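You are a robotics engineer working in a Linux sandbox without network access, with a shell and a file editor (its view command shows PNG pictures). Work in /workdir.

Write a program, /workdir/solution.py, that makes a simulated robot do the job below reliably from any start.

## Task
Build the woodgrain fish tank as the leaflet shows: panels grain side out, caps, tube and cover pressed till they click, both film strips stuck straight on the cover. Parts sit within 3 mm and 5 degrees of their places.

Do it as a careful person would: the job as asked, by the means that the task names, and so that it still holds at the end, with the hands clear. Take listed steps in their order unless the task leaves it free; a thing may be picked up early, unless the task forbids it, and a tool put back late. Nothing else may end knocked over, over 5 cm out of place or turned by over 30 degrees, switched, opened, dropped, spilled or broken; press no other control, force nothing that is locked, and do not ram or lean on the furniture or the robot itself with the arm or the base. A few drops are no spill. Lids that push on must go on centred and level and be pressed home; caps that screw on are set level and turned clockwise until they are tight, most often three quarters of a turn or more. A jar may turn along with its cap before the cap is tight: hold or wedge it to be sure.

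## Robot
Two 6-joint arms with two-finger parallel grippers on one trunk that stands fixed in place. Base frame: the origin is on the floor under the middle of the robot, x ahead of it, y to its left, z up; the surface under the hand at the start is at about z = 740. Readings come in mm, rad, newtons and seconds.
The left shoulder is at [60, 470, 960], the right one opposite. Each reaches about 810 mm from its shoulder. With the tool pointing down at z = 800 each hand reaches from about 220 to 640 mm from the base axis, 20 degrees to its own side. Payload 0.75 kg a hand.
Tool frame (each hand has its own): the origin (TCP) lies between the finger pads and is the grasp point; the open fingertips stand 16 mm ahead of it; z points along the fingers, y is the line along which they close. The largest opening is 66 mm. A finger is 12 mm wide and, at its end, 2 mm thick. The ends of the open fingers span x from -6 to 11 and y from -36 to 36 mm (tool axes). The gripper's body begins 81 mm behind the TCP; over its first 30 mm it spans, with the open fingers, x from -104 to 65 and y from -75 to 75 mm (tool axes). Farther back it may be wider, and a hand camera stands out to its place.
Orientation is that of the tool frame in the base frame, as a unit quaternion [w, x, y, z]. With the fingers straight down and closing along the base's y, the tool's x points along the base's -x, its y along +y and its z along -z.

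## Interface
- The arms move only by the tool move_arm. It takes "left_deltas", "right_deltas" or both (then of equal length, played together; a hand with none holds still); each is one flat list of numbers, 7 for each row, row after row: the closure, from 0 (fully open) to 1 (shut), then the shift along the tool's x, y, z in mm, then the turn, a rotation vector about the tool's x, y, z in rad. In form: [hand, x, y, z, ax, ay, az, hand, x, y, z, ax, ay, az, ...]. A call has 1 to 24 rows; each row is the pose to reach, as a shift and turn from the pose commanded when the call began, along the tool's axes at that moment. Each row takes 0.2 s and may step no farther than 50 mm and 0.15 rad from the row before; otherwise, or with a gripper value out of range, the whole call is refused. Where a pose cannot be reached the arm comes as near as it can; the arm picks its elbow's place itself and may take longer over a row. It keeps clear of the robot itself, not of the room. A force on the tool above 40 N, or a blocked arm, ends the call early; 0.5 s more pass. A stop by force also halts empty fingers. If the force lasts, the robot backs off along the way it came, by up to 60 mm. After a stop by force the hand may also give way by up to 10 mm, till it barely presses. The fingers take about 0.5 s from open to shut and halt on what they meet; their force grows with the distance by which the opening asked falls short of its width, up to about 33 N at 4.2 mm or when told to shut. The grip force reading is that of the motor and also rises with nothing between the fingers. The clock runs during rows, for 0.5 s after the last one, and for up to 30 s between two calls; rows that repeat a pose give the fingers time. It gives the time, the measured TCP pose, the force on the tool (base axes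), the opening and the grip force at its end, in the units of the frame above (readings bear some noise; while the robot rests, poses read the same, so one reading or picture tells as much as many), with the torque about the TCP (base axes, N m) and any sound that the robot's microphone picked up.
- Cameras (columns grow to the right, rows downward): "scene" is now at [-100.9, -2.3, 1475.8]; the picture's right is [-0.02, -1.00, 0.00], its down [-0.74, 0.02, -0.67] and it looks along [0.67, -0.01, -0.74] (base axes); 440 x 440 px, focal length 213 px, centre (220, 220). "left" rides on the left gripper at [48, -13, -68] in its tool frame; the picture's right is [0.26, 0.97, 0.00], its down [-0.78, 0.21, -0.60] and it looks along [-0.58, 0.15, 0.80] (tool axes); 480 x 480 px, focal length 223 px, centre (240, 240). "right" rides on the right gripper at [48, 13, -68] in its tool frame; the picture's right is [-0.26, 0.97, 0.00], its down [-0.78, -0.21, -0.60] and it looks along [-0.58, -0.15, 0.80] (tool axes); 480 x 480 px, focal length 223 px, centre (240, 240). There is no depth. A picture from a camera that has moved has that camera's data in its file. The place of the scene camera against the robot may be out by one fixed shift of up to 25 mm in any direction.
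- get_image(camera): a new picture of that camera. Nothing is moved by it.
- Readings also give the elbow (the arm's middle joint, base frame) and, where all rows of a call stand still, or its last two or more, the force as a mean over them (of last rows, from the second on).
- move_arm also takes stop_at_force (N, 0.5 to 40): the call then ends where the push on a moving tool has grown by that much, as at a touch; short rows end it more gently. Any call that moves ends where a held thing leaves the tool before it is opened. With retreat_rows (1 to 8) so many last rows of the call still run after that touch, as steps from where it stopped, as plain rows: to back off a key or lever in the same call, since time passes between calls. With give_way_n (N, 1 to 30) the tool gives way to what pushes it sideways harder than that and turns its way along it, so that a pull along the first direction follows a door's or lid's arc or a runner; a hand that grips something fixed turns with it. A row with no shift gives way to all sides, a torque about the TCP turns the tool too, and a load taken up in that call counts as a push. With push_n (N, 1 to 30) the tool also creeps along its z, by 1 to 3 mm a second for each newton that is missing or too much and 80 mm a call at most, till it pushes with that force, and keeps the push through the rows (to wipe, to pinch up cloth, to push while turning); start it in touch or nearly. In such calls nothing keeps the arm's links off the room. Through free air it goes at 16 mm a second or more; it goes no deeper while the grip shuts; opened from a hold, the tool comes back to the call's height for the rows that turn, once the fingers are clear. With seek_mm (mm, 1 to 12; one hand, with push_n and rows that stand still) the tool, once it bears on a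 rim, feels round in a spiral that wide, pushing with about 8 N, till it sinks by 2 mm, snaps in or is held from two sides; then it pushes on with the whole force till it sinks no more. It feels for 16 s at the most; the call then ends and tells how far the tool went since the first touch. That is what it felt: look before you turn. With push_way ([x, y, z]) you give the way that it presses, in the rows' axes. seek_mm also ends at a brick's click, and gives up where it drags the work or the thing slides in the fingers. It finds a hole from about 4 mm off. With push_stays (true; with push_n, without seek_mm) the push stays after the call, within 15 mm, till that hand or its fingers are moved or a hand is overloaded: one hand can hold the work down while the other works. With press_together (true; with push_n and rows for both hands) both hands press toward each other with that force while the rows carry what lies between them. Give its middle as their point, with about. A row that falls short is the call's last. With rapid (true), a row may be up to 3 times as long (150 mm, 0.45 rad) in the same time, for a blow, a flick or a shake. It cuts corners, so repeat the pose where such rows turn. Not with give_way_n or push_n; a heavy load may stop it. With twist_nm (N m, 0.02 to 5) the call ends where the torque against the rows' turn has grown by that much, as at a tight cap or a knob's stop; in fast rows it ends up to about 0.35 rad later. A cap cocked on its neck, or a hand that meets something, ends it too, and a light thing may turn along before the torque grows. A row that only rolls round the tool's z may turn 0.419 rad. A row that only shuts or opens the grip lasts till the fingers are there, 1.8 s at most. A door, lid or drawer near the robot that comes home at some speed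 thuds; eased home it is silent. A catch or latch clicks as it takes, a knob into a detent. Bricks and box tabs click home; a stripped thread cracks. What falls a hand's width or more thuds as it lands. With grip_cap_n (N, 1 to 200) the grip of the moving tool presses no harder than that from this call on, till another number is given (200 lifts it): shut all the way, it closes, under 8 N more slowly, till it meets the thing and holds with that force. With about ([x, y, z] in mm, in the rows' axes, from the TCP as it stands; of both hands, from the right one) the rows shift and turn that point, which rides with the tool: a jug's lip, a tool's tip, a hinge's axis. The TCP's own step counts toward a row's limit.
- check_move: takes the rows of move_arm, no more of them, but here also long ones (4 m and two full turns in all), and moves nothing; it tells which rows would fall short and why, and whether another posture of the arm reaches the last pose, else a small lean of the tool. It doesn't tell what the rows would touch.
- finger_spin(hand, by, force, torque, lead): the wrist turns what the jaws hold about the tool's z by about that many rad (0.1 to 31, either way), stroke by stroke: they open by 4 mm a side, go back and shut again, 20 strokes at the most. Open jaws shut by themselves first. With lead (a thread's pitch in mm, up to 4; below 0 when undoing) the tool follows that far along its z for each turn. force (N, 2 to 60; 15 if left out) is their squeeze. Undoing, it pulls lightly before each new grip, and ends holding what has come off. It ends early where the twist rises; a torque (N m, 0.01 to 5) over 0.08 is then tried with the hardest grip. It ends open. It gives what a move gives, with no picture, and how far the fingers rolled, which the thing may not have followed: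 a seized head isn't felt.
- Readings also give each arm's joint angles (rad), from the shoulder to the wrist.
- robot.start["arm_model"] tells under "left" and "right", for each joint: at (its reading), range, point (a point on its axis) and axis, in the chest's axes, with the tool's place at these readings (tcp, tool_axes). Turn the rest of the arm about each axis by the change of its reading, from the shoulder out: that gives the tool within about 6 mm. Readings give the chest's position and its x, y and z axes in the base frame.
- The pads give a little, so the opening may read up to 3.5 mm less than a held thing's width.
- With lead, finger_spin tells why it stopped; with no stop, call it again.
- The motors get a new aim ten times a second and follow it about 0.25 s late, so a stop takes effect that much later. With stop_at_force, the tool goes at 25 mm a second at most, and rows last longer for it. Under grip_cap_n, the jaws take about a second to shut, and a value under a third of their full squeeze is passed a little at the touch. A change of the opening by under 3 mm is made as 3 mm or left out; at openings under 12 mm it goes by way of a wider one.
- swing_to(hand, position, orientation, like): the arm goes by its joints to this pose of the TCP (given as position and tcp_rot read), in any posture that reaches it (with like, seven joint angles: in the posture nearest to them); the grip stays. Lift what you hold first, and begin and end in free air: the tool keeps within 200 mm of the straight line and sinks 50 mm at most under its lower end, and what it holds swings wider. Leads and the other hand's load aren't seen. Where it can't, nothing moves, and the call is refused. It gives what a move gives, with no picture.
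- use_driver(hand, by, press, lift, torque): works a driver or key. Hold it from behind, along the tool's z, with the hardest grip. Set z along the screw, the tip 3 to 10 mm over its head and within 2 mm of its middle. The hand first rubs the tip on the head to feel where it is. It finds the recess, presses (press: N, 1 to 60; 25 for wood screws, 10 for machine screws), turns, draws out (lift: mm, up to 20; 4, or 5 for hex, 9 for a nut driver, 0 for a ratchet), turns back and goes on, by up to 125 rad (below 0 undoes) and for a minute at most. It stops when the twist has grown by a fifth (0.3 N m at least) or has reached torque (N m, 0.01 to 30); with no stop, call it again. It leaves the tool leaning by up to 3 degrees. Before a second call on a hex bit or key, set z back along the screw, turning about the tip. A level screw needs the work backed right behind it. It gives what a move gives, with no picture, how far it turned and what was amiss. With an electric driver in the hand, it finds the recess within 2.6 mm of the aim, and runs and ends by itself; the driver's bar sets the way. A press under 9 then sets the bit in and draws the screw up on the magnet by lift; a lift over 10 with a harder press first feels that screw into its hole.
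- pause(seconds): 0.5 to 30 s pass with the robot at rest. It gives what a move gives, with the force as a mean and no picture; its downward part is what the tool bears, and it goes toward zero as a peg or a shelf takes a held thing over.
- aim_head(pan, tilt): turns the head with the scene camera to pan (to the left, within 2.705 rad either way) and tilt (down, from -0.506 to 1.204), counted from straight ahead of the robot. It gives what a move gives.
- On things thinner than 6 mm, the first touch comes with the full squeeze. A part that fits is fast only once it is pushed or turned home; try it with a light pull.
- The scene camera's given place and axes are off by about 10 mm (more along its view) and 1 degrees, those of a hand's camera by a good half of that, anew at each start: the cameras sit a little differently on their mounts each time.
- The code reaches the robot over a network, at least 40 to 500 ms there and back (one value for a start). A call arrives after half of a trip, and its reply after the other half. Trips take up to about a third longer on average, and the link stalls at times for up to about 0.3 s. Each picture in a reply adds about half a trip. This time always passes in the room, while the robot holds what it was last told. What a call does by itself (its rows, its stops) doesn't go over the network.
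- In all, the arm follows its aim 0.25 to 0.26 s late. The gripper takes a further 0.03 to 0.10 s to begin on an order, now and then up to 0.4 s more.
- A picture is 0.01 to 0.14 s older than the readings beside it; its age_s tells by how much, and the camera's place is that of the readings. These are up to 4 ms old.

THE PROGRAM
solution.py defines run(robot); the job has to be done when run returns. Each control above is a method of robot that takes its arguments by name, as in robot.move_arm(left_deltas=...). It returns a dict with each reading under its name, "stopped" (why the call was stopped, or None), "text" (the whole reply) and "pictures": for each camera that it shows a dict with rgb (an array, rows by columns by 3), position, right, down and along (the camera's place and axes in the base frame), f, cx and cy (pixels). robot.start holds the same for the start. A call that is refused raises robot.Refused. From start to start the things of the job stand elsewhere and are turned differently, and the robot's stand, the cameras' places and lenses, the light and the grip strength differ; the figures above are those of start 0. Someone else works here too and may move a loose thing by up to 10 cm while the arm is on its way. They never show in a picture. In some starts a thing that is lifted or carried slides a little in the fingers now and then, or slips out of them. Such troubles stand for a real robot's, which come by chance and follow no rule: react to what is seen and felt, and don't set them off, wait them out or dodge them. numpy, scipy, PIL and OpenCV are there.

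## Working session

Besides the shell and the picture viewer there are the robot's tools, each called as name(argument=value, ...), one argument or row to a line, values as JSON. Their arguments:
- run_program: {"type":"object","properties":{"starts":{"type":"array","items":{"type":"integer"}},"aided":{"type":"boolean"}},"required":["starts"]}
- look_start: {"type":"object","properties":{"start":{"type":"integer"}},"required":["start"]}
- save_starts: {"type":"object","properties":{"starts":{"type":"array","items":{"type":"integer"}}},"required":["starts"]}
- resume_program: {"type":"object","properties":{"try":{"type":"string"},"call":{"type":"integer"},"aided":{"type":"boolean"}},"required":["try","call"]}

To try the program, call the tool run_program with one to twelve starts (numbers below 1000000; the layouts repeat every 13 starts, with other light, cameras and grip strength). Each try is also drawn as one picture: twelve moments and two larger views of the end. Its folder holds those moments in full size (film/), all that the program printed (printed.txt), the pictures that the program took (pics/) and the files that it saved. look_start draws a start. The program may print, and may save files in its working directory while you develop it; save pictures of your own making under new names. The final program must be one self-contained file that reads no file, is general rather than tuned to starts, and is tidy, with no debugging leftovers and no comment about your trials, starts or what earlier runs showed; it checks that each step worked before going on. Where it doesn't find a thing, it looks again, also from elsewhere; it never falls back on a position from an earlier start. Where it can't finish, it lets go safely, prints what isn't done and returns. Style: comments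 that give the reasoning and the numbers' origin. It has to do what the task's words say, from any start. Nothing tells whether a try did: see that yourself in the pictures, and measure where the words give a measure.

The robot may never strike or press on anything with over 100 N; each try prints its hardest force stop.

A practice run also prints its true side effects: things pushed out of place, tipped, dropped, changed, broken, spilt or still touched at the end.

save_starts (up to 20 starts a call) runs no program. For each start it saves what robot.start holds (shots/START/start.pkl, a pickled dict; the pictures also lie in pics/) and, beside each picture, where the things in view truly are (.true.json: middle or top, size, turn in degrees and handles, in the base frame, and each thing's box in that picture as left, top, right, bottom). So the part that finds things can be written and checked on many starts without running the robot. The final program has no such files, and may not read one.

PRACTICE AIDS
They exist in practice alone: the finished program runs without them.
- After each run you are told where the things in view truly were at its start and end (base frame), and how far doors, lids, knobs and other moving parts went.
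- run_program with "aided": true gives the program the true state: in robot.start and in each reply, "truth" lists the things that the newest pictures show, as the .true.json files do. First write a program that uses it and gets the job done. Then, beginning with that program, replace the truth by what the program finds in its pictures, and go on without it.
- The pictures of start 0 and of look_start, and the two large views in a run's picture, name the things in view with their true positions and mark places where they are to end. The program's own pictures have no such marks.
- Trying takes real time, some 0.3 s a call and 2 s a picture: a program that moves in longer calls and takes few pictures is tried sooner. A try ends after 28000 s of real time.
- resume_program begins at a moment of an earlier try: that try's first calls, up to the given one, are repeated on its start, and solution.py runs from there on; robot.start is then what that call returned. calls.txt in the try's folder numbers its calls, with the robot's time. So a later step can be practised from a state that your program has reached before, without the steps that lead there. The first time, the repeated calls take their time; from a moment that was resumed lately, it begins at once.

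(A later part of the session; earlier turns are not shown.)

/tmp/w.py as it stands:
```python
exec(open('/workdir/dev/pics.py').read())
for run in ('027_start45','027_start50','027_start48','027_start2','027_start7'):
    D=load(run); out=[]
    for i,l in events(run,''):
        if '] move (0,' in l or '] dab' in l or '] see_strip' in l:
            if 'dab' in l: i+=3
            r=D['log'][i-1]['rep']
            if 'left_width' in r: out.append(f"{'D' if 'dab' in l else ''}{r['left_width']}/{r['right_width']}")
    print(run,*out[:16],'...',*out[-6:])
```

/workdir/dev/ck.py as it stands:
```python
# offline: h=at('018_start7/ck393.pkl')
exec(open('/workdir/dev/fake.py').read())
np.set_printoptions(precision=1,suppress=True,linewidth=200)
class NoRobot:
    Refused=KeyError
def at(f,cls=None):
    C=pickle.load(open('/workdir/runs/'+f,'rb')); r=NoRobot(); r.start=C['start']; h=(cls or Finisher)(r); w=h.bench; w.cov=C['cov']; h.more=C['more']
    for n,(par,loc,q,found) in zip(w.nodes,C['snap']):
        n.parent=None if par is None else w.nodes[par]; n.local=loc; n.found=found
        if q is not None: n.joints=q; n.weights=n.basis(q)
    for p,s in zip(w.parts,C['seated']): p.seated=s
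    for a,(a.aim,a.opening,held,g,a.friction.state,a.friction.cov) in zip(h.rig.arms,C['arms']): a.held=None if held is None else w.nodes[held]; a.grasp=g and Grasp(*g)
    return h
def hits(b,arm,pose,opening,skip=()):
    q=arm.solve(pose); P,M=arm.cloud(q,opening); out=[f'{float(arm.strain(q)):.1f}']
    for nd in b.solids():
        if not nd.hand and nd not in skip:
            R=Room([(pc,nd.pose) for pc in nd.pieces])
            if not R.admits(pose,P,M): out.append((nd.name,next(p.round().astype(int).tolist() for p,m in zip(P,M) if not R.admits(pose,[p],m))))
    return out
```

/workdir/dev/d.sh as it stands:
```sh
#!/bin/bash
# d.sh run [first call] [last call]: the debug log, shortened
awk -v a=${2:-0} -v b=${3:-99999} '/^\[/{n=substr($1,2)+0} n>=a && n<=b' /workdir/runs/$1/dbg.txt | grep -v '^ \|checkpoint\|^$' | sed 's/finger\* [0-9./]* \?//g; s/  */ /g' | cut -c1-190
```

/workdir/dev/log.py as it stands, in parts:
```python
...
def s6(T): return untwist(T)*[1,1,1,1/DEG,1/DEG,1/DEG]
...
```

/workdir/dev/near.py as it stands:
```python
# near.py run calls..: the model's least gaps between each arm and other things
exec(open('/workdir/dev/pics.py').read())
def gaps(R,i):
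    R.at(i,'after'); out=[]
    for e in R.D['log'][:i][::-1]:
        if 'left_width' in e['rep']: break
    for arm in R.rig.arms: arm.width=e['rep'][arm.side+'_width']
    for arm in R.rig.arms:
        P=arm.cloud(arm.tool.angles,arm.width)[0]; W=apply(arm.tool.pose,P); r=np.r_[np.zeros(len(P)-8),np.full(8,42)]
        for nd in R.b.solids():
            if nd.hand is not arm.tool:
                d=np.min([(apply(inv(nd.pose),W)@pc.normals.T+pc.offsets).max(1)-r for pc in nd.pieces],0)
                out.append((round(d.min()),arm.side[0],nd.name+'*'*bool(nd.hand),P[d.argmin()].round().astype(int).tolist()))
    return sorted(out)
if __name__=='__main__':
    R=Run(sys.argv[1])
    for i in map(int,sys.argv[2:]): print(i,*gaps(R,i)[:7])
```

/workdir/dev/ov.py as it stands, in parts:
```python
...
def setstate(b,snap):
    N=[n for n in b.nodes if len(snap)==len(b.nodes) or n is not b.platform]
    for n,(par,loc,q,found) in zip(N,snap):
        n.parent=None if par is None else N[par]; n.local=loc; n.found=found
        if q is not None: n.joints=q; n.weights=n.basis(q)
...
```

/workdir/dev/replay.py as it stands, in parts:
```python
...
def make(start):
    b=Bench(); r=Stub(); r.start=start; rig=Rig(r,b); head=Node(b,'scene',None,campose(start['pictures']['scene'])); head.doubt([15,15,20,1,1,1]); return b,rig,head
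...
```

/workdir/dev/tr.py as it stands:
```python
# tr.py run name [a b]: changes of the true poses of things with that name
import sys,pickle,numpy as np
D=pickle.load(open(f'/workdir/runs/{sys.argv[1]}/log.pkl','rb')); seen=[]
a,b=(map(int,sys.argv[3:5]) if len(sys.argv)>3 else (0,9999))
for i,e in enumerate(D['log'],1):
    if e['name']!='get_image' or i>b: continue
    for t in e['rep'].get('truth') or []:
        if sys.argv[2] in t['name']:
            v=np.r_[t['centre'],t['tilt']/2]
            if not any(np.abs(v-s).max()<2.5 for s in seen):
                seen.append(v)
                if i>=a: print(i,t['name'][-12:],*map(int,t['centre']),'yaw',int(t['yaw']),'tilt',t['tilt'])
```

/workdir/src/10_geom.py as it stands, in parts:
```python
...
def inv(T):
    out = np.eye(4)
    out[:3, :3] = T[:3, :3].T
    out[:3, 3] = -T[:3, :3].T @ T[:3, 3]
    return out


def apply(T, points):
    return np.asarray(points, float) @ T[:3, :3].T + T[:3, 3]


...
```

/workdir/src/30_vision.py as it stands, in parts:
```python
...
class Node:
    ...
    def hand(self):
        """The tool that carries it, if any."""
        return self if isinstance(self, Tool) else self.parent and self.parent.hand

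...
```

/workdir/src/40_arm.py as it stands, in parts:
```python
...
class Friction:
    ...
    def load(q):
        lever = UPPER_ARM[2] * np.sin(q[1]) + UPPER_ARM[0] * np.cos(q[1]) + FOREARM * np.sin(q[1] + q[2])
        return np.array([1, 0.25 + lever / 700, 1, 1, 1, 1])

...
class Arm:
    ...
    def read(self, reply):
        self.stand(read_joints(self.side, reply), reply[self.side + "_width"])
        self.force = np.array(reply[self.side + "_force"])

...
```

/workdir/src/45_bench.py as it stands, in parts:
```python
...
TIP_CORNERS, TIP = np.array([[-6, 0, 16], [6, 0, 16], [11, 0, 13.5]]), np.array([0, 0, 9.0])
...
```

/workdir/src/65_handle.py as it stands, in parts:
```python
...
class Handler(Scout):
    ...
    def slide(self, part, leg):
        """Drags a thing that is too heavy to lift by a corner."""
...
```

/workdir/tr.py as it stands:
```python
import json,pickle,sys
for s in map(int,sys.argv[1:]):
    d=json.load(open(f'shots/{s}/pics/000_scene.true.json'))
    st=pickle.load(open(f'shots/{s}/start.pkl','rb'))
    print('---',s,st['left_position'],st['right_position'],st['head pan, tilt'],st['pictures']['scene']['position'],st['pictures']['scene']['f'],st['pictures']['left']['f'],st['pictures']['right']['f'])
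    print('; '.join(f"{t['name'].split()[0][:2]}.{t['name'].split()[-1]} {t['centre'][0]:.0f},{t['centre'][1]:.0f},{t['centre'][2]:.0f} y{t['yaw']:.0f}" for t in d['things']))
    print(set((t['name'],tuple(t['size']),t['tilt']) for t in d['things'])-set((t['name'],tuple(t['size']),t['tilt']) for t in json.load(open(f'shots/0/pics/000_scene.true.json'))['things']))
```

```bash
cd /workdir && cat > dev/slide.py <<'E'
# slide.py run...: how far each carried part moved against the tool (filter's view and truth)
import sys
_a=sys.argv; __name__='x'
exec(open('/workdir/dev/ov.py').read())
for run in _a[1:]:
    D=load(run); b,rig,head=make(D['start']); cur={}; out=[]
    for i,e in enumerate(D['log'],1):
        if 'after' not in e or e['name']!='get_image': continue
        setstate(b,e['after'])
        held={p for p in b.parts if p.hand and 'strip' not in p.name}
        for p in list(cur):
            if p not in held or cur[p][0] is not p.hand:
                _,i0,L=cur.pop(p)
                if len(L)>1:
                    L=np.array(L); d=L-L[0]
                    out.append(f"{p.name.split()[-1]}@{i0}:"+','.join(f'{np.linalg.norm(v):.0f}' for v in d[1:6]))
        for p in held:
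            c=apply(p.pose,p.middle)
            T=[t for t in e['rep'].get('truth') or [] if p.name.split()[-1] in t['name'] and np.linalg.norm(t['centre']-c)<25]
            cur.setdefault(p,(p.hand,i,[]))
            if T:
                t=min(T,key=lambda t:np.linalg.norm(t['centre']-c))
                cur[p][2].append(apply(inv(p.hand.pose),np.array(t['centre'],float)))
    print(run,' '.join(out))
E
python3 dev/slide.py $(cd runs; ls -d 032_* 033_*) 2>&1 | cut -c1-420
```

```text
032_start55 panel@52:11 panel@67:2,2,2,2,1 panel@109:0,1,2,1,2 panel@133:3,3,3,3,3 panel@159:11 panel@174:1,1,1,1,1 panel@199:7,7,6,6,7 cap@239:8,9,8,8,9 cap@266:8,8,8,8,9 cap@315:0,1,0,0,1 cap@370:0,1,1,1,1
032_start56 panel@64:9,9,9,9,9 panel@99:3,2,3,3,2 panel@125:9,10,9,9,9 panel@154:7,6,6,6,7 cap@184:3,3,2,2,2 cap@228:6,6,5,5,5 cap@274:2,1,2,2,2 cap@322:9,9,8,8,8 cap@351:3,4,4,4,4 tank@382:2,2,2,2,1 hood@407:2,3,3,2,2 tube@442:2,2,2,2,1 cover@472:2,1,2,2,2
032_start57 panel@51:24,24,25,25,25 panel@81:7,6,6,6,5 panel@121:25 panel@135:0,1,1,1,1 panel@160:17,17,17,17,17 cap@189:4,4,5,5,4 cap@218:5,5,6,5,6 cap@248:3,3,3,3,3 cap@349:13 cap@382:4,5,5,5,5 tank@436:7,6,6,6,7 hood@478:8,9,9,9,9 tube@516:5,5,6,6,6 cover@545:4,4,4,4,4
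032_start58 panel@49:6 panel@64:1,1,1 panel@88:1,2,2,6,10 panel@113:0,1,1,1,1 panel@136:1,1,1,1,1 panel@163:5,5,5,5 panel@184:0,3,1,2,2 panel@211:4,4,4,4,4 cap@241:4,5,4,4,4 cap@271:1,2,2,1,2 cap@316:2,2,2,2,1 cap@361:1,1,1,1,1 cap@403:1,1,1,1,1 cap@474:0,1,0,0,1 cap@525:0,1,1,1,1
032_start59 panel@62:3,3,2,2,3 panel@89:3,3,2,2,2 panel@114:1 panel@127:1,0,0,2,2 panel@152:2,2,2,2,3 cap@179:0,1,1,1,1 cap@207:1,2,2,2,2 cap@239:3,3,3,3,3 cap@286:3,3,3,3,4 tank@316:2,3,1,1,2 hood@341:2,2,2,2,2 tube@376:1,2,1,2,2 cover@417:1,0,1,1,1
032_start60 panel@65:14,14,13,13,13 panel@92:2,2,2,2,2 panel@118:13 panel@132:1,1,1,1,2 panel@159:8,8,8,9,9 cap@190:6,7,7,7,7 cap@235:9,9,10,10,9 cap@262:1,1,1,1,1 cap@288:3,4,4,6,5 cap@344:1,1,1,1,1 tank@391:1,1,1,1,1 hood@416:0,1,1,1,1 tube@450:2,1,2,2,2 cover@482:2,1,2,2,1
032_start61 panel@48:4,4,4,4,5 panel@97:3,3,4,4,4 panel@123:8 panel@137:1,1,1,1,0
032_start62 panel@64:2,1,1,1,2
032_start63 panel@48:6,7,7,7,10 panel@81:5,5,5,5,5 panel@106:6 panel@120:1,1,1,1,1 panel@145:5,6,6,6,6 cap@186:5,5,5,5,5 cap@233:7,6,7,7,7 cap@260:1,1,1,1,2 cap@304:6,6,6,6,7 tank@331:1,1,1,1,1 hood@360:6 hood@380:1,1,2,2,2 tube@415:3,3,2,3,2 cover@446:6,7,7,7,6
032_start64 panel@61:4 panel@74:0,1,0,0,1
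032_start65 panel@63:13,13,13,13,13 panel@90:2,2,2,2,1 panel@127:12 panel@141:1,1,1,0,1 panel@165:11,11,11,11,12 cap@195:13,13,14,14,13 cap@239:13,14,14,13,14 cap@290:8,8,8,8,8 cap@352:12,12,12,12,12 tank@381:1,1,1,1,4 hood@407:14,14,14,15,14 tube@442:2,2,3,3,2 cover@490:15,15,15,15,14
032_start66 panel@63:9,8,7,7,8 panel@90:2,1,2,2,2 panel@116:9 panel@132:1,0,1,2,1 panel@157:6,5,5,5,5 cap@187:4,3,4,4,4 cap@236:4,4,4,4,4 cap@264:2,2,2,3,3 cap@305:3,4,3,3,3 tank@334:2,1,1,2,1 hood@360:6,6,10,9,10 tube@395:2,3,2,2,3 cover@423:3,4,3,3,3
033_start57 panel@52:22,22,21,21,22 panel@78:6,7,6,6,7 panel@105:20 panel@119:1,1,1,1,0 panel@145:14,14,14,14,15 cap@172:4,4,4,4,4 cap@202:5,5,5,5,5 cap@247:3,4,3,3,3 cap@295:13,13,13,13,13 cap@344:14,14,15,15,14 cap@387:12 cap@405:11,11,11,11,11 cap@459:2,2,2,2,2 cap@512:1,1,1,1,1 tank@541:6,6,6,6,6 hood@568:8,9,9,9,8 tube@603:4,4,5,5,5
033_start58 panel@48:6,6,7,7,6 panel@69:1,1,1,1,1 panel@93:1,1,1,1,1 panel@121:5 panel@136:1,1,1,1,1 panel@163:4,3,3,4,4 cap@192:5,4,4,4,4 cap@222:2,2,2,2,2 cap@268:2,1,1,1,1 cap@351:1,1,2,2,2 tank@382:2,1,2,2,2 hood@409:5 hood@428:6,5,8,7,7 tube@463:2 tube@476:0,1,1,1 cover@500:1,1,1,1,1
033_start61 panel@49:4,5,5,5,6 panel@77:0,1,1,1,2 panel@104:4 panel@121:1,1,1,1,1 panel@146:2,2,2,2,2 cap@176:3,3,3,3,3 cap@221:1,1,1,1,1 cap@248:4,4,3,3,3 cap@311:1,1,1,1,0 tank@340:2,2,2,2,1 hood@382:2,2,1,1,1 tube@415:2,1,1,1,1 cover@465:1,1,1,2,1
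033_start62 panel@63:1,1,1,1,2 panel@89:3,4,2,2,1 panel@115:3 panel@130:1,0,1,1,1 panel@156:2,1,1,1,1 cap@187:3,2,2,2,2 cap@217:2,1,2,2,1 cap@269:0,1,1,1,1 cap@296:1,1,1,1,1 tank@336:2,2,2,2,2 hood@364:2,1,1,1,1 tube@400:1,1,1,1,2 cover@429:2,3,3,3,1
033_start63 panel@65:5,5,5,5,5 panel@92:2,1,1,1,1 panel@119:6 panel@134:0,1,1,1,1 panel@159:4,4,5,5,6 cap@187:4,4,4,4,4 cap@212:6,5,6,6,6 cap@257:1,1,1,1,1 cap@306:3,3,3,3,3 tank@341:1,1,1,1,1 hood@366:5 hood@384:1,1,1,1,1 tube@419:1,2,2,2,1 cover@447:7,6,6,6,6
033_start64 panel@50:5 panel@62:1,1,1,0,1 panel@85:2,3,2,2,3 panel@112:6 panel@127:1,1,1,2,2 panel@151:4,4,4,4,5 cap@181:3,3,3,3,3 cap@210:5,4,4,4,4 cap@261:3,4,3,3,3 cap@288:2,2,3,3,2 tank@314:2,2,1,1,1 hood@340:2,2,2,2,2 tube@374:1,1,0,2,1 cover@402:1,1,1,1,1
033_start68 
033_start73 panel@65:13,12,13,13,12 panel@130:11,11,11,11,11 panel@158:2,2,3,3,3 panel@184:4,4,4,12 panel@207:1,1,0,1,2 panel@233:11,10,10,10,10 cap@261:7,8,7,7,7 cap@319:7,6,6,6,7 cap@368:4,4,4,4,4 cap@396:7,7,7,7,7 tank@425:2,2,1,1,1 hood@451:1,1,1,0,1 tube@486:3,3,3,3,3 cover@540:1,1,1,1,1
```

```bash
cd /workdir && cat > dev/slide.py <<'E'
# slide.py run...: how far each carried part moved against the tool (filter's view): drop of the part in mm / turn in degrees
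import sys
_a=sys.argv; __name__='x'
exec(open('/workdir/dev/ov.py').read())
for run in _a[1:]:
    D=load(run); b,rig,head=make(D['start']); cur={}; out=[]
    for i,e in enumerate(D['log'],1):
        if 'after' not in e or e['name']!='get_image': continue
        setstate(b,e['after'])
        held={p for p in b.parts if p.hand and 'strip' not in p.name}
        for p in list(cur):
            if p not in held or cur[p][0] is not p.hand:
                _,i0,L=cur.pop(p)
                if len(L)>1:
                    a,c=L[0],L[min(4,len(L)-1)]
                    out.append(f"{p.name.split()[-1][:3]}:{(apply(inv(c),TIP)-apply(inv(a),TIP))[2]:.0f}/{s6(c@inv(a))[4]:.0f}".replace('-0','0'))
        for p in held:
            cur.setdefault(p,(p.hand,i,[]))[2].append(p.local.copy())
    print(run[:3],run[9:],' '.join(out))
E
python3 dev/slide.py $(cd runs; ls -d 029_* 030_* 032_* 033_*) 2>&1 | cut -c1-250
```

```text
029 47 pan:-1/0 pan:-1/2 pan:0/0 pan:-5/0 pan:-1/0 cap:0/0 cap:0/1 cap:0/2 cap:0/0 cap:0/1 tan:1/-1 hoo:0/0 tub:0/4 tub:-2/-3 tub:0/1 cov:0/0
029 49 pan:-2/-1 pan:0/0 pan:-1/0 pan:-2/-1 pan:-1/1 cap:0/0 cap:-1/0 cap:0/0 cap:-1/-1 cap:0/0 tan:0/-1 hoo:0/0 tub:-2/2 cov:0/0
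029 50 pan:-1/0 pan:-1/1 pan:-1/0 pan:-2/-1 pan:-1/1 cap:0/0 cap:0/1 cap:0/2 cap:-1/2 tan:0/-2 hoo:0/0 hoo:0/0 tub:-1/-2 cov:0/0
029 52 pan:-1/0 pan:-1/0 pan:1/0 pan:-4/1 pan:-2/1 cap:0/0 cap:0/0 cap:1/1 cap:0/1 cap:1/0 tan:0/-1 hoo:0/0 tub:0/0 cov:0/0
029 53 pan:0/0 pan:0/0 pan:0/0 pan:-1/1 pan:-2/1 cap:0/0 cap:0/1 cap:0/0 cap:0/1 cap:0/0 tan:0/-1 hoo:0/0 tub:-1/-1 cov:0/1
029 54 pan:-2/0 pan:-1/1 pan:-2/-1 pan:-4/1 pan:-1/0 cap:1/2 cap:0/2 cap:0/1 cap:0/1 cap:0/0 tan:0/-2 hoo:0/0 tub:-2/2 cov:0/0
029 55 pan:0/0 pan:0/1 pan:-1/2 pan:0/1 pan:-1/-1 pan:-2/-4 pan:-1/1 cap:0/0 cap:0/1 cap:0/1 cap:0/1 tan:0/-1 hoo:0/4 tub:0/-1
029 56 pan:-2/1 pan:-1/2 pan:-1/0 pan:-1/1 cap:-1/2
030 53 
032 55 pan:0/0 pan:0/1 pan:0/0 pan:0/0 pan:-1/0 pan:-1/1 pan:-1/1 cap:1/0 cap:0/0 cap:0/0 cap:-1/1
032 56 pan:-1/1 pan:-1/0 pan:-1/0 pan:-1/2 cap:0/0 cap:1/0 cap:0/1 cap:0/0 cap:0/1 tan:-1/-1 hoo:0/0 tub:-1/-1 cov:0/0
032 57 pan:-3/0 pan:-1/1 pan:-1/1 pan:0/0 pan:-1/2 cap:0/1 cap:0/0 cap:0/1 cap:0/0 cap:0/1 tan:0/-1 hoo:0/0 tub:1/1 cov:0/0
032 58 pan:-1/0 pan:0/3 pan:-3/-8 pan:0/2 pan:0/2 pan:0/0 pan:0/-2 pan:-1/2 cap:1/0 cap:1/1 cap:0/0 cap:0/0 cap:1/0 cap:0/1 cap:0/0
032 59 pan:0/0 pan:-1/1 pan:0/0 pan:-1/0 pan:-2/0 cap:0/0 cap:0/0 cap:0/0 cap:0/2 tan:0/0 hoo:0/0 tub:-1/0 cov:0/0
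032 60 pan:0/0 pan:-1/0 pan:0/1 pan:-4/0 pan:-1/1 cap:0/0 cap:0/1 cap:0/1 cap:0/0 cap:0/1 tan:0/-1 hoo:0/0 tub:-1/0 cov:0/0
032 61 pan:-1/0 pan:3/1 pan:0/0 pan:0/0
032 62 pan:-1/0
032 63 pan:1/4 pan:3/2 pan:-1/0 pan:-1/0 pan:-2/1 cap:0/0 cap:0/0 cap:0/2 cap:0/3 tan:1/0 hoo:3/0 hoo:0/0 tub:-1/0 cov:0/0
032 64 pan:0/0 pan:-3/-2
032 65 pan:-1/0 pan:0/1 pan:-1/0 pan:0/1 pan:-1/2 cap:0/2 cap:0/0 cap:0/0 cap:1/0 tan:0/-2 hoo:0/1 tub:0/0 cov:0/0
032 66 pan:-1/0 pan:-1/1 pan:-1/1 pan:-4/1 pan:-2/1 cap:-1/-2 cap:0/0 cap:0/0 cap:0/1 tan:0/-1 hoo:-1/1 tub:0/-1 cov:0/0
033 57 pan:-2/0 pan:-1/1 pan:-1/-1 pan:1/1 pan:0/3 cap:0/2 cap:0/1 cap:0/0 cap:1/2 cap:0/0 cap:0/0 cap:0/1 cap:-1/0 cap:0/0 tan:-1/-1 hoo:0/0 tub:1/-2
033 58 pan:0/0 pan:-1/2 pan:0/1 pan:0/-1 pan:-2/1 pan:-1/1 cap:1/0 cap:1/0 cap:0/2 cap:0/0 tan:0/-1 hoo:0/0 hoo:6/1 tub:0/1 tub:0/0 cov:0/0
033 61 pan:-1/4 pan:-1/1 pan:0/-1 pan:-3/0 pan:0/2 cap:0/0 cap:0/1 cap:0/1 cap:0/1 tan:-1/0 hoo:0/0 tub:-1/-2 cov:0/0
033 62 pan:-1/1 pan:0/1 pan:0/0 pan:-2/0 pan:-1/0 cap:0/0 cap:0/1 cap:0/0 cap:0/1 tan:0/-1 hoo:0/0 tub:-1/2 cov:0/0
033 63 pan:-2/1 pan:-1/1 pan:0/0 pan:-2/3 pan:-1/1 cap:1/0 cap:1/0 cap:0/0 cap:-1/3 tan:0/0 hoo:0/0 hoo:0/0 tub:-1/2 cov:2/0
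033 64 pan:0/-1 pan:-4/-1 pan:-1/1 pan:0/-1 pan:-2/0 pan:-2/0 cap:0/0 cap:0/0 cap:0/1 cap:0/0 tan:-1/-1 hoo:0/0 tub:-1/-1 cov:0/0
033 68 
033 73 pan:-1/0 pan:0/0 pan:-1/1 pan:-1/-3 pan:-3/1 pan:0/0 cap:0/0 cap:0/0 cap:1/0 cap:0/2 tan:-1/-2 hoo:0/0 tub:-1/-1 cov:0/0
```

```bash
cd /workdir && python3 dev/tr.py 027_start7 cover; echo; python3 dev/tr.py 029_start55 cover; python3 dev/tr.py 029_start55 tank; echo; python3 dev/tr.py 032_start65 cover; bash dev/d.sh 032_start55 400 408 | cut -c1-150;  bash dev/d.sh 029_start55 540 548 | cut -c1-150; bash dev/d.sh 027_start45 470 475 | cut -c1-150; bash dev/d.sh 027_start51 326 331 | cut -c1-150; python3 dev/layouts.py 2>/dev/null | cut -c1-220 | head -20
```

```text
3 light cover 417 -250 764 yaw -90 tilt 0
404 light cover 412 -250 764 yaw -89 tilt 0
421 light cover 412 -251 808 yaw -89 tilt 0
423 light cover 487 28 932 yaw -90 tilt 1
428 light cover 487 27 925 yaw -90 tilt 1
431 light cover 487 28 898 yaw -90 tilt 0
518 light cover 496 24 896 yaw -85 tilt 0
533 light cover 509 17 896 yaw -91 tilt 0

3 light cover 467 -300 764 yaw -90 tilt 0
545 light cover 467 -301 806 yaw -90 tilt 0
549 light cover 500 -64 901 yaw -106 tilt 157
3  tank plinth 546 25 777 yaw -81 tilt 0
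3 l clear tank 587 270 809 yaw -90 tilt 0
3 ll tank hood 676 -338 763 yaw -94 tilt 7
40  tank plinth 511 -4 777 yaw -89 tilt 0
62 tank leaflet 805 6 873 yaw -92 tilt 0
404 l clear tank 581 272 868 yaw -90 tilt 3
408 l clear tank 556 211 809 yaw -93 tilt 0
446 l clear tank 552 213 869 yaw -93 tilt 3
448 l clear tank 510 -5 881 yaw -90 tilt 1
453 l clear tank 511 -4 869 yaw -90 tilt 0
456 l clear tank 510 -6 851 yaw -90 tilt 4
459 l clear tank 506 -4 841 yaw -91 tilt 10
461  tank plinth 509 -1 777 yaw -90 tilt 0
461 l clear tank 507 -2 872 yaw -90 tilt 1
464 l clear tank 508 -1 847 yaw -90 tilt 0
467 l clear tank 509 -2 817 yaw -90 tilt 0
481 ll tank hood 672 -340 798 yaw -94 tilt 8
483 ll tank hood 506 -2 926 yaw -90 tilt 5
488 ll tank hood 509 -3 895 yaw -90 tilt 1
491 ll tank hood 510 -1 889 yaw -90 tilt 1
535 ll tank hood 507 -3 887 yaw -90 tilt 0

3 light cover 401 -342 764 yaw 88 tilt 0
490 light cover 400 -340 808 yaw 85 tilt 0
494 light cover 484 5 937 yaw -90 tilt 1
498 light cover 485 7 919 yaw -90 tilt 1
501 light cover 486 7 897 yaw -90 tilt 0
[400] push 16 tip [ 574.8 -111.9 821.7] force [ 3.8 1.9 16.6] 2s
[401] push 20 tip [ 574.4 -112.2 822. ] force [10.3 6.9 19.3] 
[402] push 24 tip [ 574.1 -112.4 822. ] force [13.1 8.5 20.7] 2s
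[403] push 28 tip [ 574.1 -112.5 821.8] force [ 5.4 3.9 22.8] 
[404] >> None | heard: snap
[404] push 32 tip [ 574.1 -112.6 821.2] force [14. 8.3 23.2] 
[405] push 0.15 tip [ 574.5 -111.7 821.3] force [3.7 3. 4. ] 
[406] >> stopped in row 3 (right hand): the held thing left the tool; the commanded pose is now the measured one | 
[406] TROUBLE stopped on the way
[407] press_home cap
[543] clasp True width 55.1 off [0.1 0. 0.5 0. 0.3 0. ] 
[545] look r 0.98/433 cover* 0.99/230
[545] plan_route cover right 0.7 at [ 0. -22. 17.] dir [-0. 0.7 -0.7] to [537. 4. 884.] 
[545] insert right
[546] >> stopped in row 17 (right hand): the held thing left the tool; the commanded pose is now the measured one | 
[546] TROUBLE stopped on the way
[547] search
[470] look r 0.74/296 film strip(LOST) 0.19/64
[470] see_strip False [-2.3 -1.1 10.4 0.4 0.6 0. ] 3s
[470] TROUBLE the film strip has slipped out
[472] search
[473] >> stopped in row 7 (right hand): the arm was blocked; the commanded pose is now the measured one | 
[473] TROUBLE stopped on the way
[473] search
[474] >> stopped in row 6 (left hand): the held thing left the tool; the commanded pose is now the measured one | 
[474] TROUBLE stopped on the way
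[474] search
[326] push 16 tip [429.6 103.4 812.8] force [ 9.4 14.5 11.5] 3s
[327] push 20 tip [428.5 102.6 811.7] force [ 5.5 9.1 15.7] 3s
[328] push 24 tip [428.1 102.3 811.6] force [10.5 14. 17.8] 3s
[329] push 28 tip [427. 100.9 810. ] force [ 9.3 11.5 20.7] 3s
[330] >> stopped in row 3 (right hand): the held thing left the tool; the commanded pose is now the measured one | 
[330] push 32 tip [426.2 92.9 801.7] force [-2.3 -2.7 2.1] 4s
[331] push 0 tip [426.4 93. 802.2] force [ 2.3 2.5 -2. ] 3s
```

```bash
cd /workdir && for s in 61 73 62 63 58 64; do echo == $s; python3 dev/tr.py 033_start$s plinth | tail -5; done; bash dev/d.sh 033_start61 556 668 | grep -v "^\[[0-9]*\] look" | cut -c1-170 | head -60
```

```text
== 61
267  tank plinth 465 18 777 yaw 93 tilt 0
287  tank plinth 455 41 777 yaw 87 tilt 0
303  tank plinth 464 44 777 yaw 91 tilt 0
574  tank plinth 494 -9 777 yaw 111 tilt 0
587  tank plinth 492 -12 777 yaw 111 tilt 0
== 73
3  tank plinth 565 31 777 yaw 88 tilt 0
42  tank plinth 526 37 777 yaw 95 tilt 0
56  tank plinth 513 29 777 yaw 90 tilt 0
648  tank plinth 539 24 777 yaw 100 tilt 0
== 62
42  tank plinth 476 23 777 yaw -85 tilt 0
54  tank plinth 462 13 777 yaw -89 tilt 0
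539  tank plinth 503 4 777 yaw -72 tilt 0
551  tank plinth 501 1 777 yaw -73 tilt 0
591  tank plinth 473 15 777 yaw -86 tilt 0
== 63
56  tank plinth 463 30 777 yaw -89 tilt 0
324  tank plinth 461 27 777 yaw -91 tilt 0
557  tank plinth 498 -10 777 yaw -71 tilt 0
609  tank plinth 472 19 777 yaw -84 tilt 0
623  tank plinth 469 19 777 yaw -85 tilt 0
== 58
3  tank plinth 545 19 777 yaw -85 tilt 0
40  tank plinth 511 -17 777 yaw -90 tilt 0
285  tank plinth 508 -17 777 yaw -90 tilt 0
329  tank plinth 508 38 777 yaw -93 tilt 0
343  tank plinth 516 43 777 yaw -89 tilt 0
== 64
3  tank plinth 550 0 777 yaw -90 tilt 0
41  tank plinth 517 -23 777 yaw -92 tilt 0
393  tank plinth 514 -23 777 yaw -92 tilt 0
[560] see_strip 0.8390804597701149 [-0.9 2.8 0.1 -0. -0.2 0.5] 
[560] ===== 16 lay_film clock None
[561] TROUBLE no room for a hand at the film strip's end
[561] TROUBLE no room for a hand at the film strip's end
[561] TROUBLE no room for a hand at the film strip's end
[561] TROUBLE no room for a hand at the film strip's end
[561] TROUBLE no room for a hand at the film strip's end
[561] TROUBLE no room for a hand at the film strip's end
[561] TROUBLE no room for a hand at the film strip's end
[561] TROUBLE no room for a hand at the film strip's end
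[561] TROUBLE no room for a hand at the film strip's end
[561] TROUBLE no room for a hand at the film strip's end
[561] TROUBLE no room for a hand at the film strip's end
[561] TROUBLE no room for a hand at the film strip's end
[561] TROUBLE no room for a hand at the film strip's end
[561] TROUBLE no room for a hand at the film strip's end
[561] TROUBLE no room for a hand at the film strip's end
[561] TROUBLE no room for a hand at the film strip's end
[561] TROUBLE no room for a hand at the film strip's end
[561] TROUBLE no room for a hand at the film strip's end
[561] TROUBLE no room for a hand at the film strip's end
[561] TROUBLE no room for a hand at the film strip's end
[561] TROUBLE no room for a hand at the film strip's end
[561] TROUBLE no room for a hand at the film strip's end
[561] TROUBLE no room for a hand at the film strip's end
[561] TROUBLE no room for a hand at the film strip's end
[561] TROUBLE no room for a hand at the film strip's end
[561] TROUBLE no room for a hand at the film strip's end
[561] TROUBLE no room for a hand at the film strip's end
[561] TROUBLE no room for a hand at the film strip's end
[561] TROUBLE no room for a hand at the film strip's end
[561] TROUBLE no room for a hand at the film strip's end
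[561] TROUBLE no room for a hand at the film strip's end
[561] TROUBLE no room for a hand at the film strip's end
[561] TROUBLE no room for a hand at the film strip's end
[561] TROUBLE no room for a hand at the film strip's end
[561] TROUBLE no room for a hand at the film strip's end
[561] TROUBLE no room for a hand at the film strip's end
[561] TROUBLE no room for a hand at the film strip's end
[561] TROUBLE no room for a hand at the film strip's end
[561] TROUBLE no room for a hand at the film strip's end
[561] TROUBLE no room for a hand at the film strip's end
[561] TROUBLE no room for a hand at the film strip's end
[561] TROUBLE no room for a hand at the film strip's end
[561] TROUBLE no room for a hand at the film strip's end
[561] __init__ [(0, 0), (-10, 0)] 
[561] TROUBLE no room for a hand at the film strip's end
[561] TROUBLE no room for a hand at the film strip's end
[561] TROUBLE no room for a hand at the film strip's end
[561] TROUBLE no room for a hand at the film strip's end
[561] TROUBLE no room for a hand at the film strip's end
[561] TROUBLE no room for a hand at the film strip's end
[561] TROUBLE no room for a hand at the film strip's end
[561] __init__ [(0, 0), (0, 0)] 
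[561] __init__ [(0, 0), (-10, 0)] 
[561] __init__ [(0, 0), (0, 0)] 
[561] TROUBLE no room for a hand at the film strip's end
[561] TROUBLE no room for a hand at the film strip's end
[561] __init__ [(0, 0), (0, 0)] 
[561] __init__ [(0, 0), (-10, 0)] 
```

```bash
cd /workdir && for r in "033_start61 556 668" "033_start62 526 600" "033_start63 545 630" "033_start73 634 670"; do echo == $r; bash dev/d.sh $r | grep -v "look\|no room for a hand\|__init__" | cut -c1-170 | head -24; done; cat exp/full.py | head -80
```

```text
== 033_start61 556 668
[560] see_strip 0.8390804597701149 [-0.9 2.8 0.1 -0. -0.2 0.5] 
[560] ===== 16 lay_film clock None
[561] slide plinth
[568] clasp True width 14.3 off [-1.8 0. -0.4 -0. -0.2 0. ] 2s
[574] slide plinth
[581] clasp True width 14.7 off [ 1.6 0. -0.7 0. 0. 0. ] 2s
[587] slide plinth
[594] clasp True width 14.7 off [ 0.8 0. -0.9 -0. -0.1 0. ] 2s
[600] slide plinth
[607] clasp True width 14.7 off [ 0.5 0. 0.4 0. -0. -0. ] 2s
[620] move (22, 22, -17) [ 0.4 0.8 -9.3 -0.5 0.1 -0.9] [-0.9 0.3 -0.6] [-0.8 -0.6 1. ] [(528, 0, 911, 0), (364, 44, 772, 0)] 
[621] move (22, 22, -17) [ 1.8 -0.3 -7.4 -0.3 -0.3 0.5] [0.5 0.4 1. ] [ 1.2 1.2 -0.3] [(528, 0, 911, 0), (364, 44, 772, 0)] 
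[622] move (22, 22, -17) [ 0.5 -0.3 -8.2 -0. 0. -0.3] [ 0.3 0.3 -1.9] [-0.3 0.7 0.7] [(528, 0, 911, 0), (364, 44, 772, 0)] 
[625] move (22, -0.5, -20) [ 0.8 -0.1 -11.1 -0.2 0.1 0. ] [-1.5 0. 0.2] [-0.1 0.2 -1.5] [(528, 0, 911, 0), (364, 44, 772, 0)] 
[626] move (22, 0, -2) [ 0.2 -0.1 6.5 1.3 0.1 -0.2] [ 0.7 -0.3 -0.4] [ 0.4 1.6 -1.6] [(528, 0, 911, 0), (364, 44, 779, 0)] 
[627] move (14, 0, -1) [ 1.7 -0.1 4.7 0.2 -0.1 -0.7] [ 0.3 -0.2 -0.4] [ 0.8 -0.7 -0.6] [(528, 0, 911, 0), (364, 44, 779, 0)] 
[628] move (6, 0, -1) [-1.2 0.8 0.7 -0.5 0.2 0.8] [-3. 1.7 -0.3] [0.7 0.4 0.3] [(528, 0, 911, 0), (364, 45, 779, 0)] 
[629] move (0, 0, 1) [-0.7 -0.3 1.6 0.1 0.1 0.9] [ 0. -2.7 -0.8] [-1.4 0.4 -0.6] [(528, 0, 911, 0), (365, 44, 781, 0)] 
[630] move (0, -4, 12) [-0.8 -0.5 9. 0.3 0. 0.8] [-0.1 -0.4 -2. ] [ 1.7 -0.3 -2. ] [(528, 0, 911, 0), (364, 43, 785, 17)] 3s
[631] move (0, -9, 24) [ 0.3 0.2 21.4 0.8 0.1 0.9] [-0.9 -0.3 -0.8] [ 2. 0.7 -1.3] [(528, 0, 911, 0), (366, 44, 791, 0)] 3s
[632] move (0, -12, 40) [ 0.9 -0.2 39.9 -0.7 -0.2 0.8] [ 0.4 -0.1 -2.3] [ 3.5 0.1 -1.3] [(528, 0, 911, 0), (366, 43, 805, 1)] 3s
[633] move (0, -6, 55) [ 1.3 0.8 54.3 -0.2 -0.2 0.7] [ 2.2 -1.5 -1.2] [ 1.7 2. -0.5] [(528, 0, 911, 0), (366, 44, 823, 1)] 2s
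[634] move (0, -1, 55) [-0.1 1.3 54.6 -1.2 -0.1 0.7] [-0.2 -0.5 -0.9] [2.2 1. 0.3] [(528, 0, 911, 0), (365, 45, 832, 2)] 
[635] move (0, np.float64(0.6879290202163153), 55) [-0.9 0.1 56.4 -0.3 -0.2 0.8] [ 0.4 -2.7 -1. ] [ 1.5 1.9 -1.5] [(528, 0, 911, 0), (364, 44, 835, 1)] 
== 033_start62 526 600
[526] see_strip 1.0 [ 0.9 2.1 0. -0. -0.1 0.7] 
[526] ===== 16 lay_film clock None
[527] slide plinth
[533] clasp True width 15.0 off [ 1.3 0. 0.6 0. 0. -0. ] 2s
[539] slide plinth
[545] clasp True width 14.4 off [ 0.8 0. 0.5 0. 0. -0. ] 4s
[551] slide plinth
[558] clasp True width 14.7 off [-0.9 0. -0.4 0. -0.3 -0. ] 
[565] slide plinth
[571] clasp True width 14.7 off [-0.4 0. -0.3 0. -0.1 -0. ] 2s
[578] slide plinth
[584] clasp True width 14.4 off [-0.5 0. -1.1 -0. -0.2 -0. ] 2s
[591] slide plinth
[597] clasp True width 14.4 off [ 0.3 0. -0.2 -0. -0. -0. ] 2s
== 033_start63 545 630
[545] see_strip 0.8433734939759037 [-0.1 -0.1 0. -0. -0. 0.9] 
[545] ===== 16 lay_film clock None
[546] slide plinth
[551] clasp True width 15.0 off [-0.2 0. 0.7 0. 0.2 -0. ] 
[557] slide plinth
[564] clasp True width 14.8 off [ 0.1 0. 0. 0. 0.1 -0. ] 
[570] slide plinth
[577] clasp True width 14.5 off [-0.1 0. -0.3 -0. -0.1 0. ] 
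[583] slide plinth
[590] clasp True width 15.0 off [-0.6 0. -1.6 -0. -0. -0. ] 
[597] slide plinth
[602] clasp True width 14.2 off [ 0.5 0. -1. -0. -0. -0. ] 3s
[609] slide plinth
[616] clasp True width 14.5 off [ 0.8 0. 0.6 0. 0.1 -0. ] 2s
[623] slide plinth
[629] clasp True width 14.8 off [ 0.4 0. -0.3 0. 0. -0. ] 
== 033_start73 634 670
[634] see_strip 0.7222222222222222 [ 1.2 -1.6 0.1 0. -0. -0.3] 
[634] ===== 16 lay_film clock None
[635] slide plinth
[642] clasp True width 14.6 off [-0.1 0. 0.7 -0. -0.1 0. ] 2s
[648] slide plinth
[655] clasp True width 14.9 off [-1. 0. -0.6 0. -0.1 0. ] 2s
[661] slide plinth
[667] clasp True width 14.9 off [ 0.6 0. 0.2 0. -0. 0. ] 3s
# the whole job, with a checkpoint before each step; after a resume it skips the steps done
_W,_persist=Worker,Worker.persist
def persist(s,step,*a):
    s.count=getattr(s,'count',-1)+1
    if not s.more.get('count',0)<=s.count<=globals().get('LAST',99): return
    if s.count: checkpoint(s,count=s.count)
    dbg('=====',s.count,step.__name__,a[0][0].name if a and isinstance(a[0],list) else '',f'clock {LOG[-1]["rep"].get("clock") if LOG else 0}')
    _persist(s,step,*a)
Worker.persist=persist
def Worker(robot): return builder(robot,_W)
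```

```bash
cd /workdir && ls runs/033_start61 | head -30 | tr '\n' ' '; cat dev/w.py; cat dev/t_dry.py; cat dev/dry.py
```

```text
calls.txt ck136.pkl ck166.pkl ck211.pkl ck239.pkl ck271.pkl ck29.pkl ck331.pkl ck357.pkl ck40.pkl ck404.pkl ck433.pkl ck488.pkl ck530.pkl ck560.pkl ck666.pkl ck67.pkl ck93.pkl dbg.txt film film.png log.pkl pics printed.txt solution.py # a dry worker in the state after a logged picture
exec(open('/workdir/dev/near.py').read().split("if __name__")[0])
def worker(run,i,now=None):
    R=Run(run); R.at(max(p for p in R.pics if p<=i),'after'); h=Worker.__new__(Worker); h.bench,h.rig,h.head,h.R=R.b,R.rig,R.head,R
    h.lenses={a:View(R.D['start']['pictures'][a.side],a.camera) for a in R.rig.arms}
    e=next(e for e in R.D['log'][:now or i][::-1] if 'left_width' in e['rep'])
    for a in R.rig.arms:
        a.read(e['rep']); a.aim=a.tool.joints
        for p in R.b.parts:
            if p.parent is a.tool: a.held=p; a.grasp=min(p.grasps,key=lambda g:np.abs(g.pose-inv(p.local)).sum())
    for p in R.b.parts: p.seated=p is not R.b.plinth and p.rides_on(R.b.plinth)
    return h
def why(h,arm,q,opening=None):
    P,M=arm.cloud(q,opening or arm.width); W=apply(arm.pose_at(q),P); out=[]
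    for nd in h.bench.solids():
        if nd.hand is not arm.tool:
            f=lambda W:np.min([(apply(inv(nd.pose),W)@pc.normals.T+pc.offsets).max(1) for pc in nd.pieces],0)
            d=f(W)-M; out.append((round(d.min(),1),nd.name,P[d.argmin()].round().astype(int).tolist()))
            if arm.held: out.append((round(f(apply(arm.pose_at(q)@arm.held.local,arm.held.skin)).min(),1),nd.name,'held'))
    return [(float(a),b,c) for a,b,c in sorted(out,key=lambda o:o[0])[:3]]
exec(open('/workdir/dev/dry.py').read())
if len(sys.argv)<3: Handler.watch=lambda s,a,*x: None
for s in map(int,sys.argv[1].split(',')):
    h=dry(s); b=h.bench; t=time.time()
    try:
        h.persist(h.prepare); EV.append(str(b.plinth.pose[:2,3].round()))
        for name,parts,seat in steps(b): h.persist(h.advance,parts,seat)
        for pl in FILM_PLACES.values(): h.persist(h.lay_film,pl); h.persist(h.press_film,pl)
        EV.append('OK')
    except Trouble: pass
    print(s,*[k for k,_ in itertools.groupby(EV)],f'{time.time()-t:.0f}s',flush=True)
# the real planner with ideal motion and perfect knowledge
exec(open('/workdir/dev/ck.py').read())
import time,types
EV=[]
def follow(s,paths,*a,**k):
    for arm,p in paths.items():
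        if not np.isfinite(arm.strain(np.array(p))).all(): EV.append('!limit')
        arm.stand(arm.reading_for(p[-1]),arm.width); arm.aim=arm.tool.joints
    return True
def command(s,tracks,**k):
    for arm in tracks: arm.stand(arm.tool.joints,max(arm.opening,arm.grasp.width if arm.held else 0))
    return True
Rig.follow,Rig.command=follow,command; Arm.feels=lambda s,g: True
Scout.look=lambda s,c: types.SimpleNamespace(supports=collections.defaultdict(lambda:(1,50)))
def press(s,a,most): s.rig.clicks+=most==36; most==36 and EV.append(f"P{a.side[0]}{np.degrees(np.arccos(-a.tool.pose[2,2])):.0f}")
Builder.press=press
def see_strip(s,strip,pose,bend,sig): strip.pieces,strip.found,strip.seated=strip_shape(bend),True,True; strip.put(s.bench.cover,inv(s.bench.cover.pose)@pose,sig); return True
Finisher.see_strip=see_strip
def tr(n,f):
    g=getattr(Finisher,n)
    def w(*a,**k):
        EV.append(f(*a)); r=g(*a,**k)
        for x in a[0].rig.arms: command(None,[x])
        return r
    setattr(Finisher,n,w)
tr('pick',lambda s,p,a,g:p.name.split()[-1][:3]+a.side[0].upper()); tr('slide',lambda s,p,l:'slide'); tr('hand_over',lambda *a:'>ho'); tr('set_down',lambda *a:'>set'); tr('peel',lambda *a:'film')
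def ti(s,*a): Exception.__init__(s,*a); EV.append(f'!{a[0]}')
Trouble.__init__=ti
def dry(layout):
    b,rig,head=staged(layout); r=NoRobot(); r.start=rig.robot.start; h=Worker(r); h.bench,h.rig,h.head=b,rig,head
    h.lenses={a:View(r.start['pictures'][a.side],a.camera) for a in rig.arms}
    for a in rig.arms:
        b.cov[a.tool.states,a.tool.states]*=0.01; a.aim=PARK; a.adrift=False
    EV.clear(); return h
Scout.search=lambda s,*a: None
Ends.lower=lambda s,f,hs: s.move([f],[(0,0,hs[-1])],20)
```

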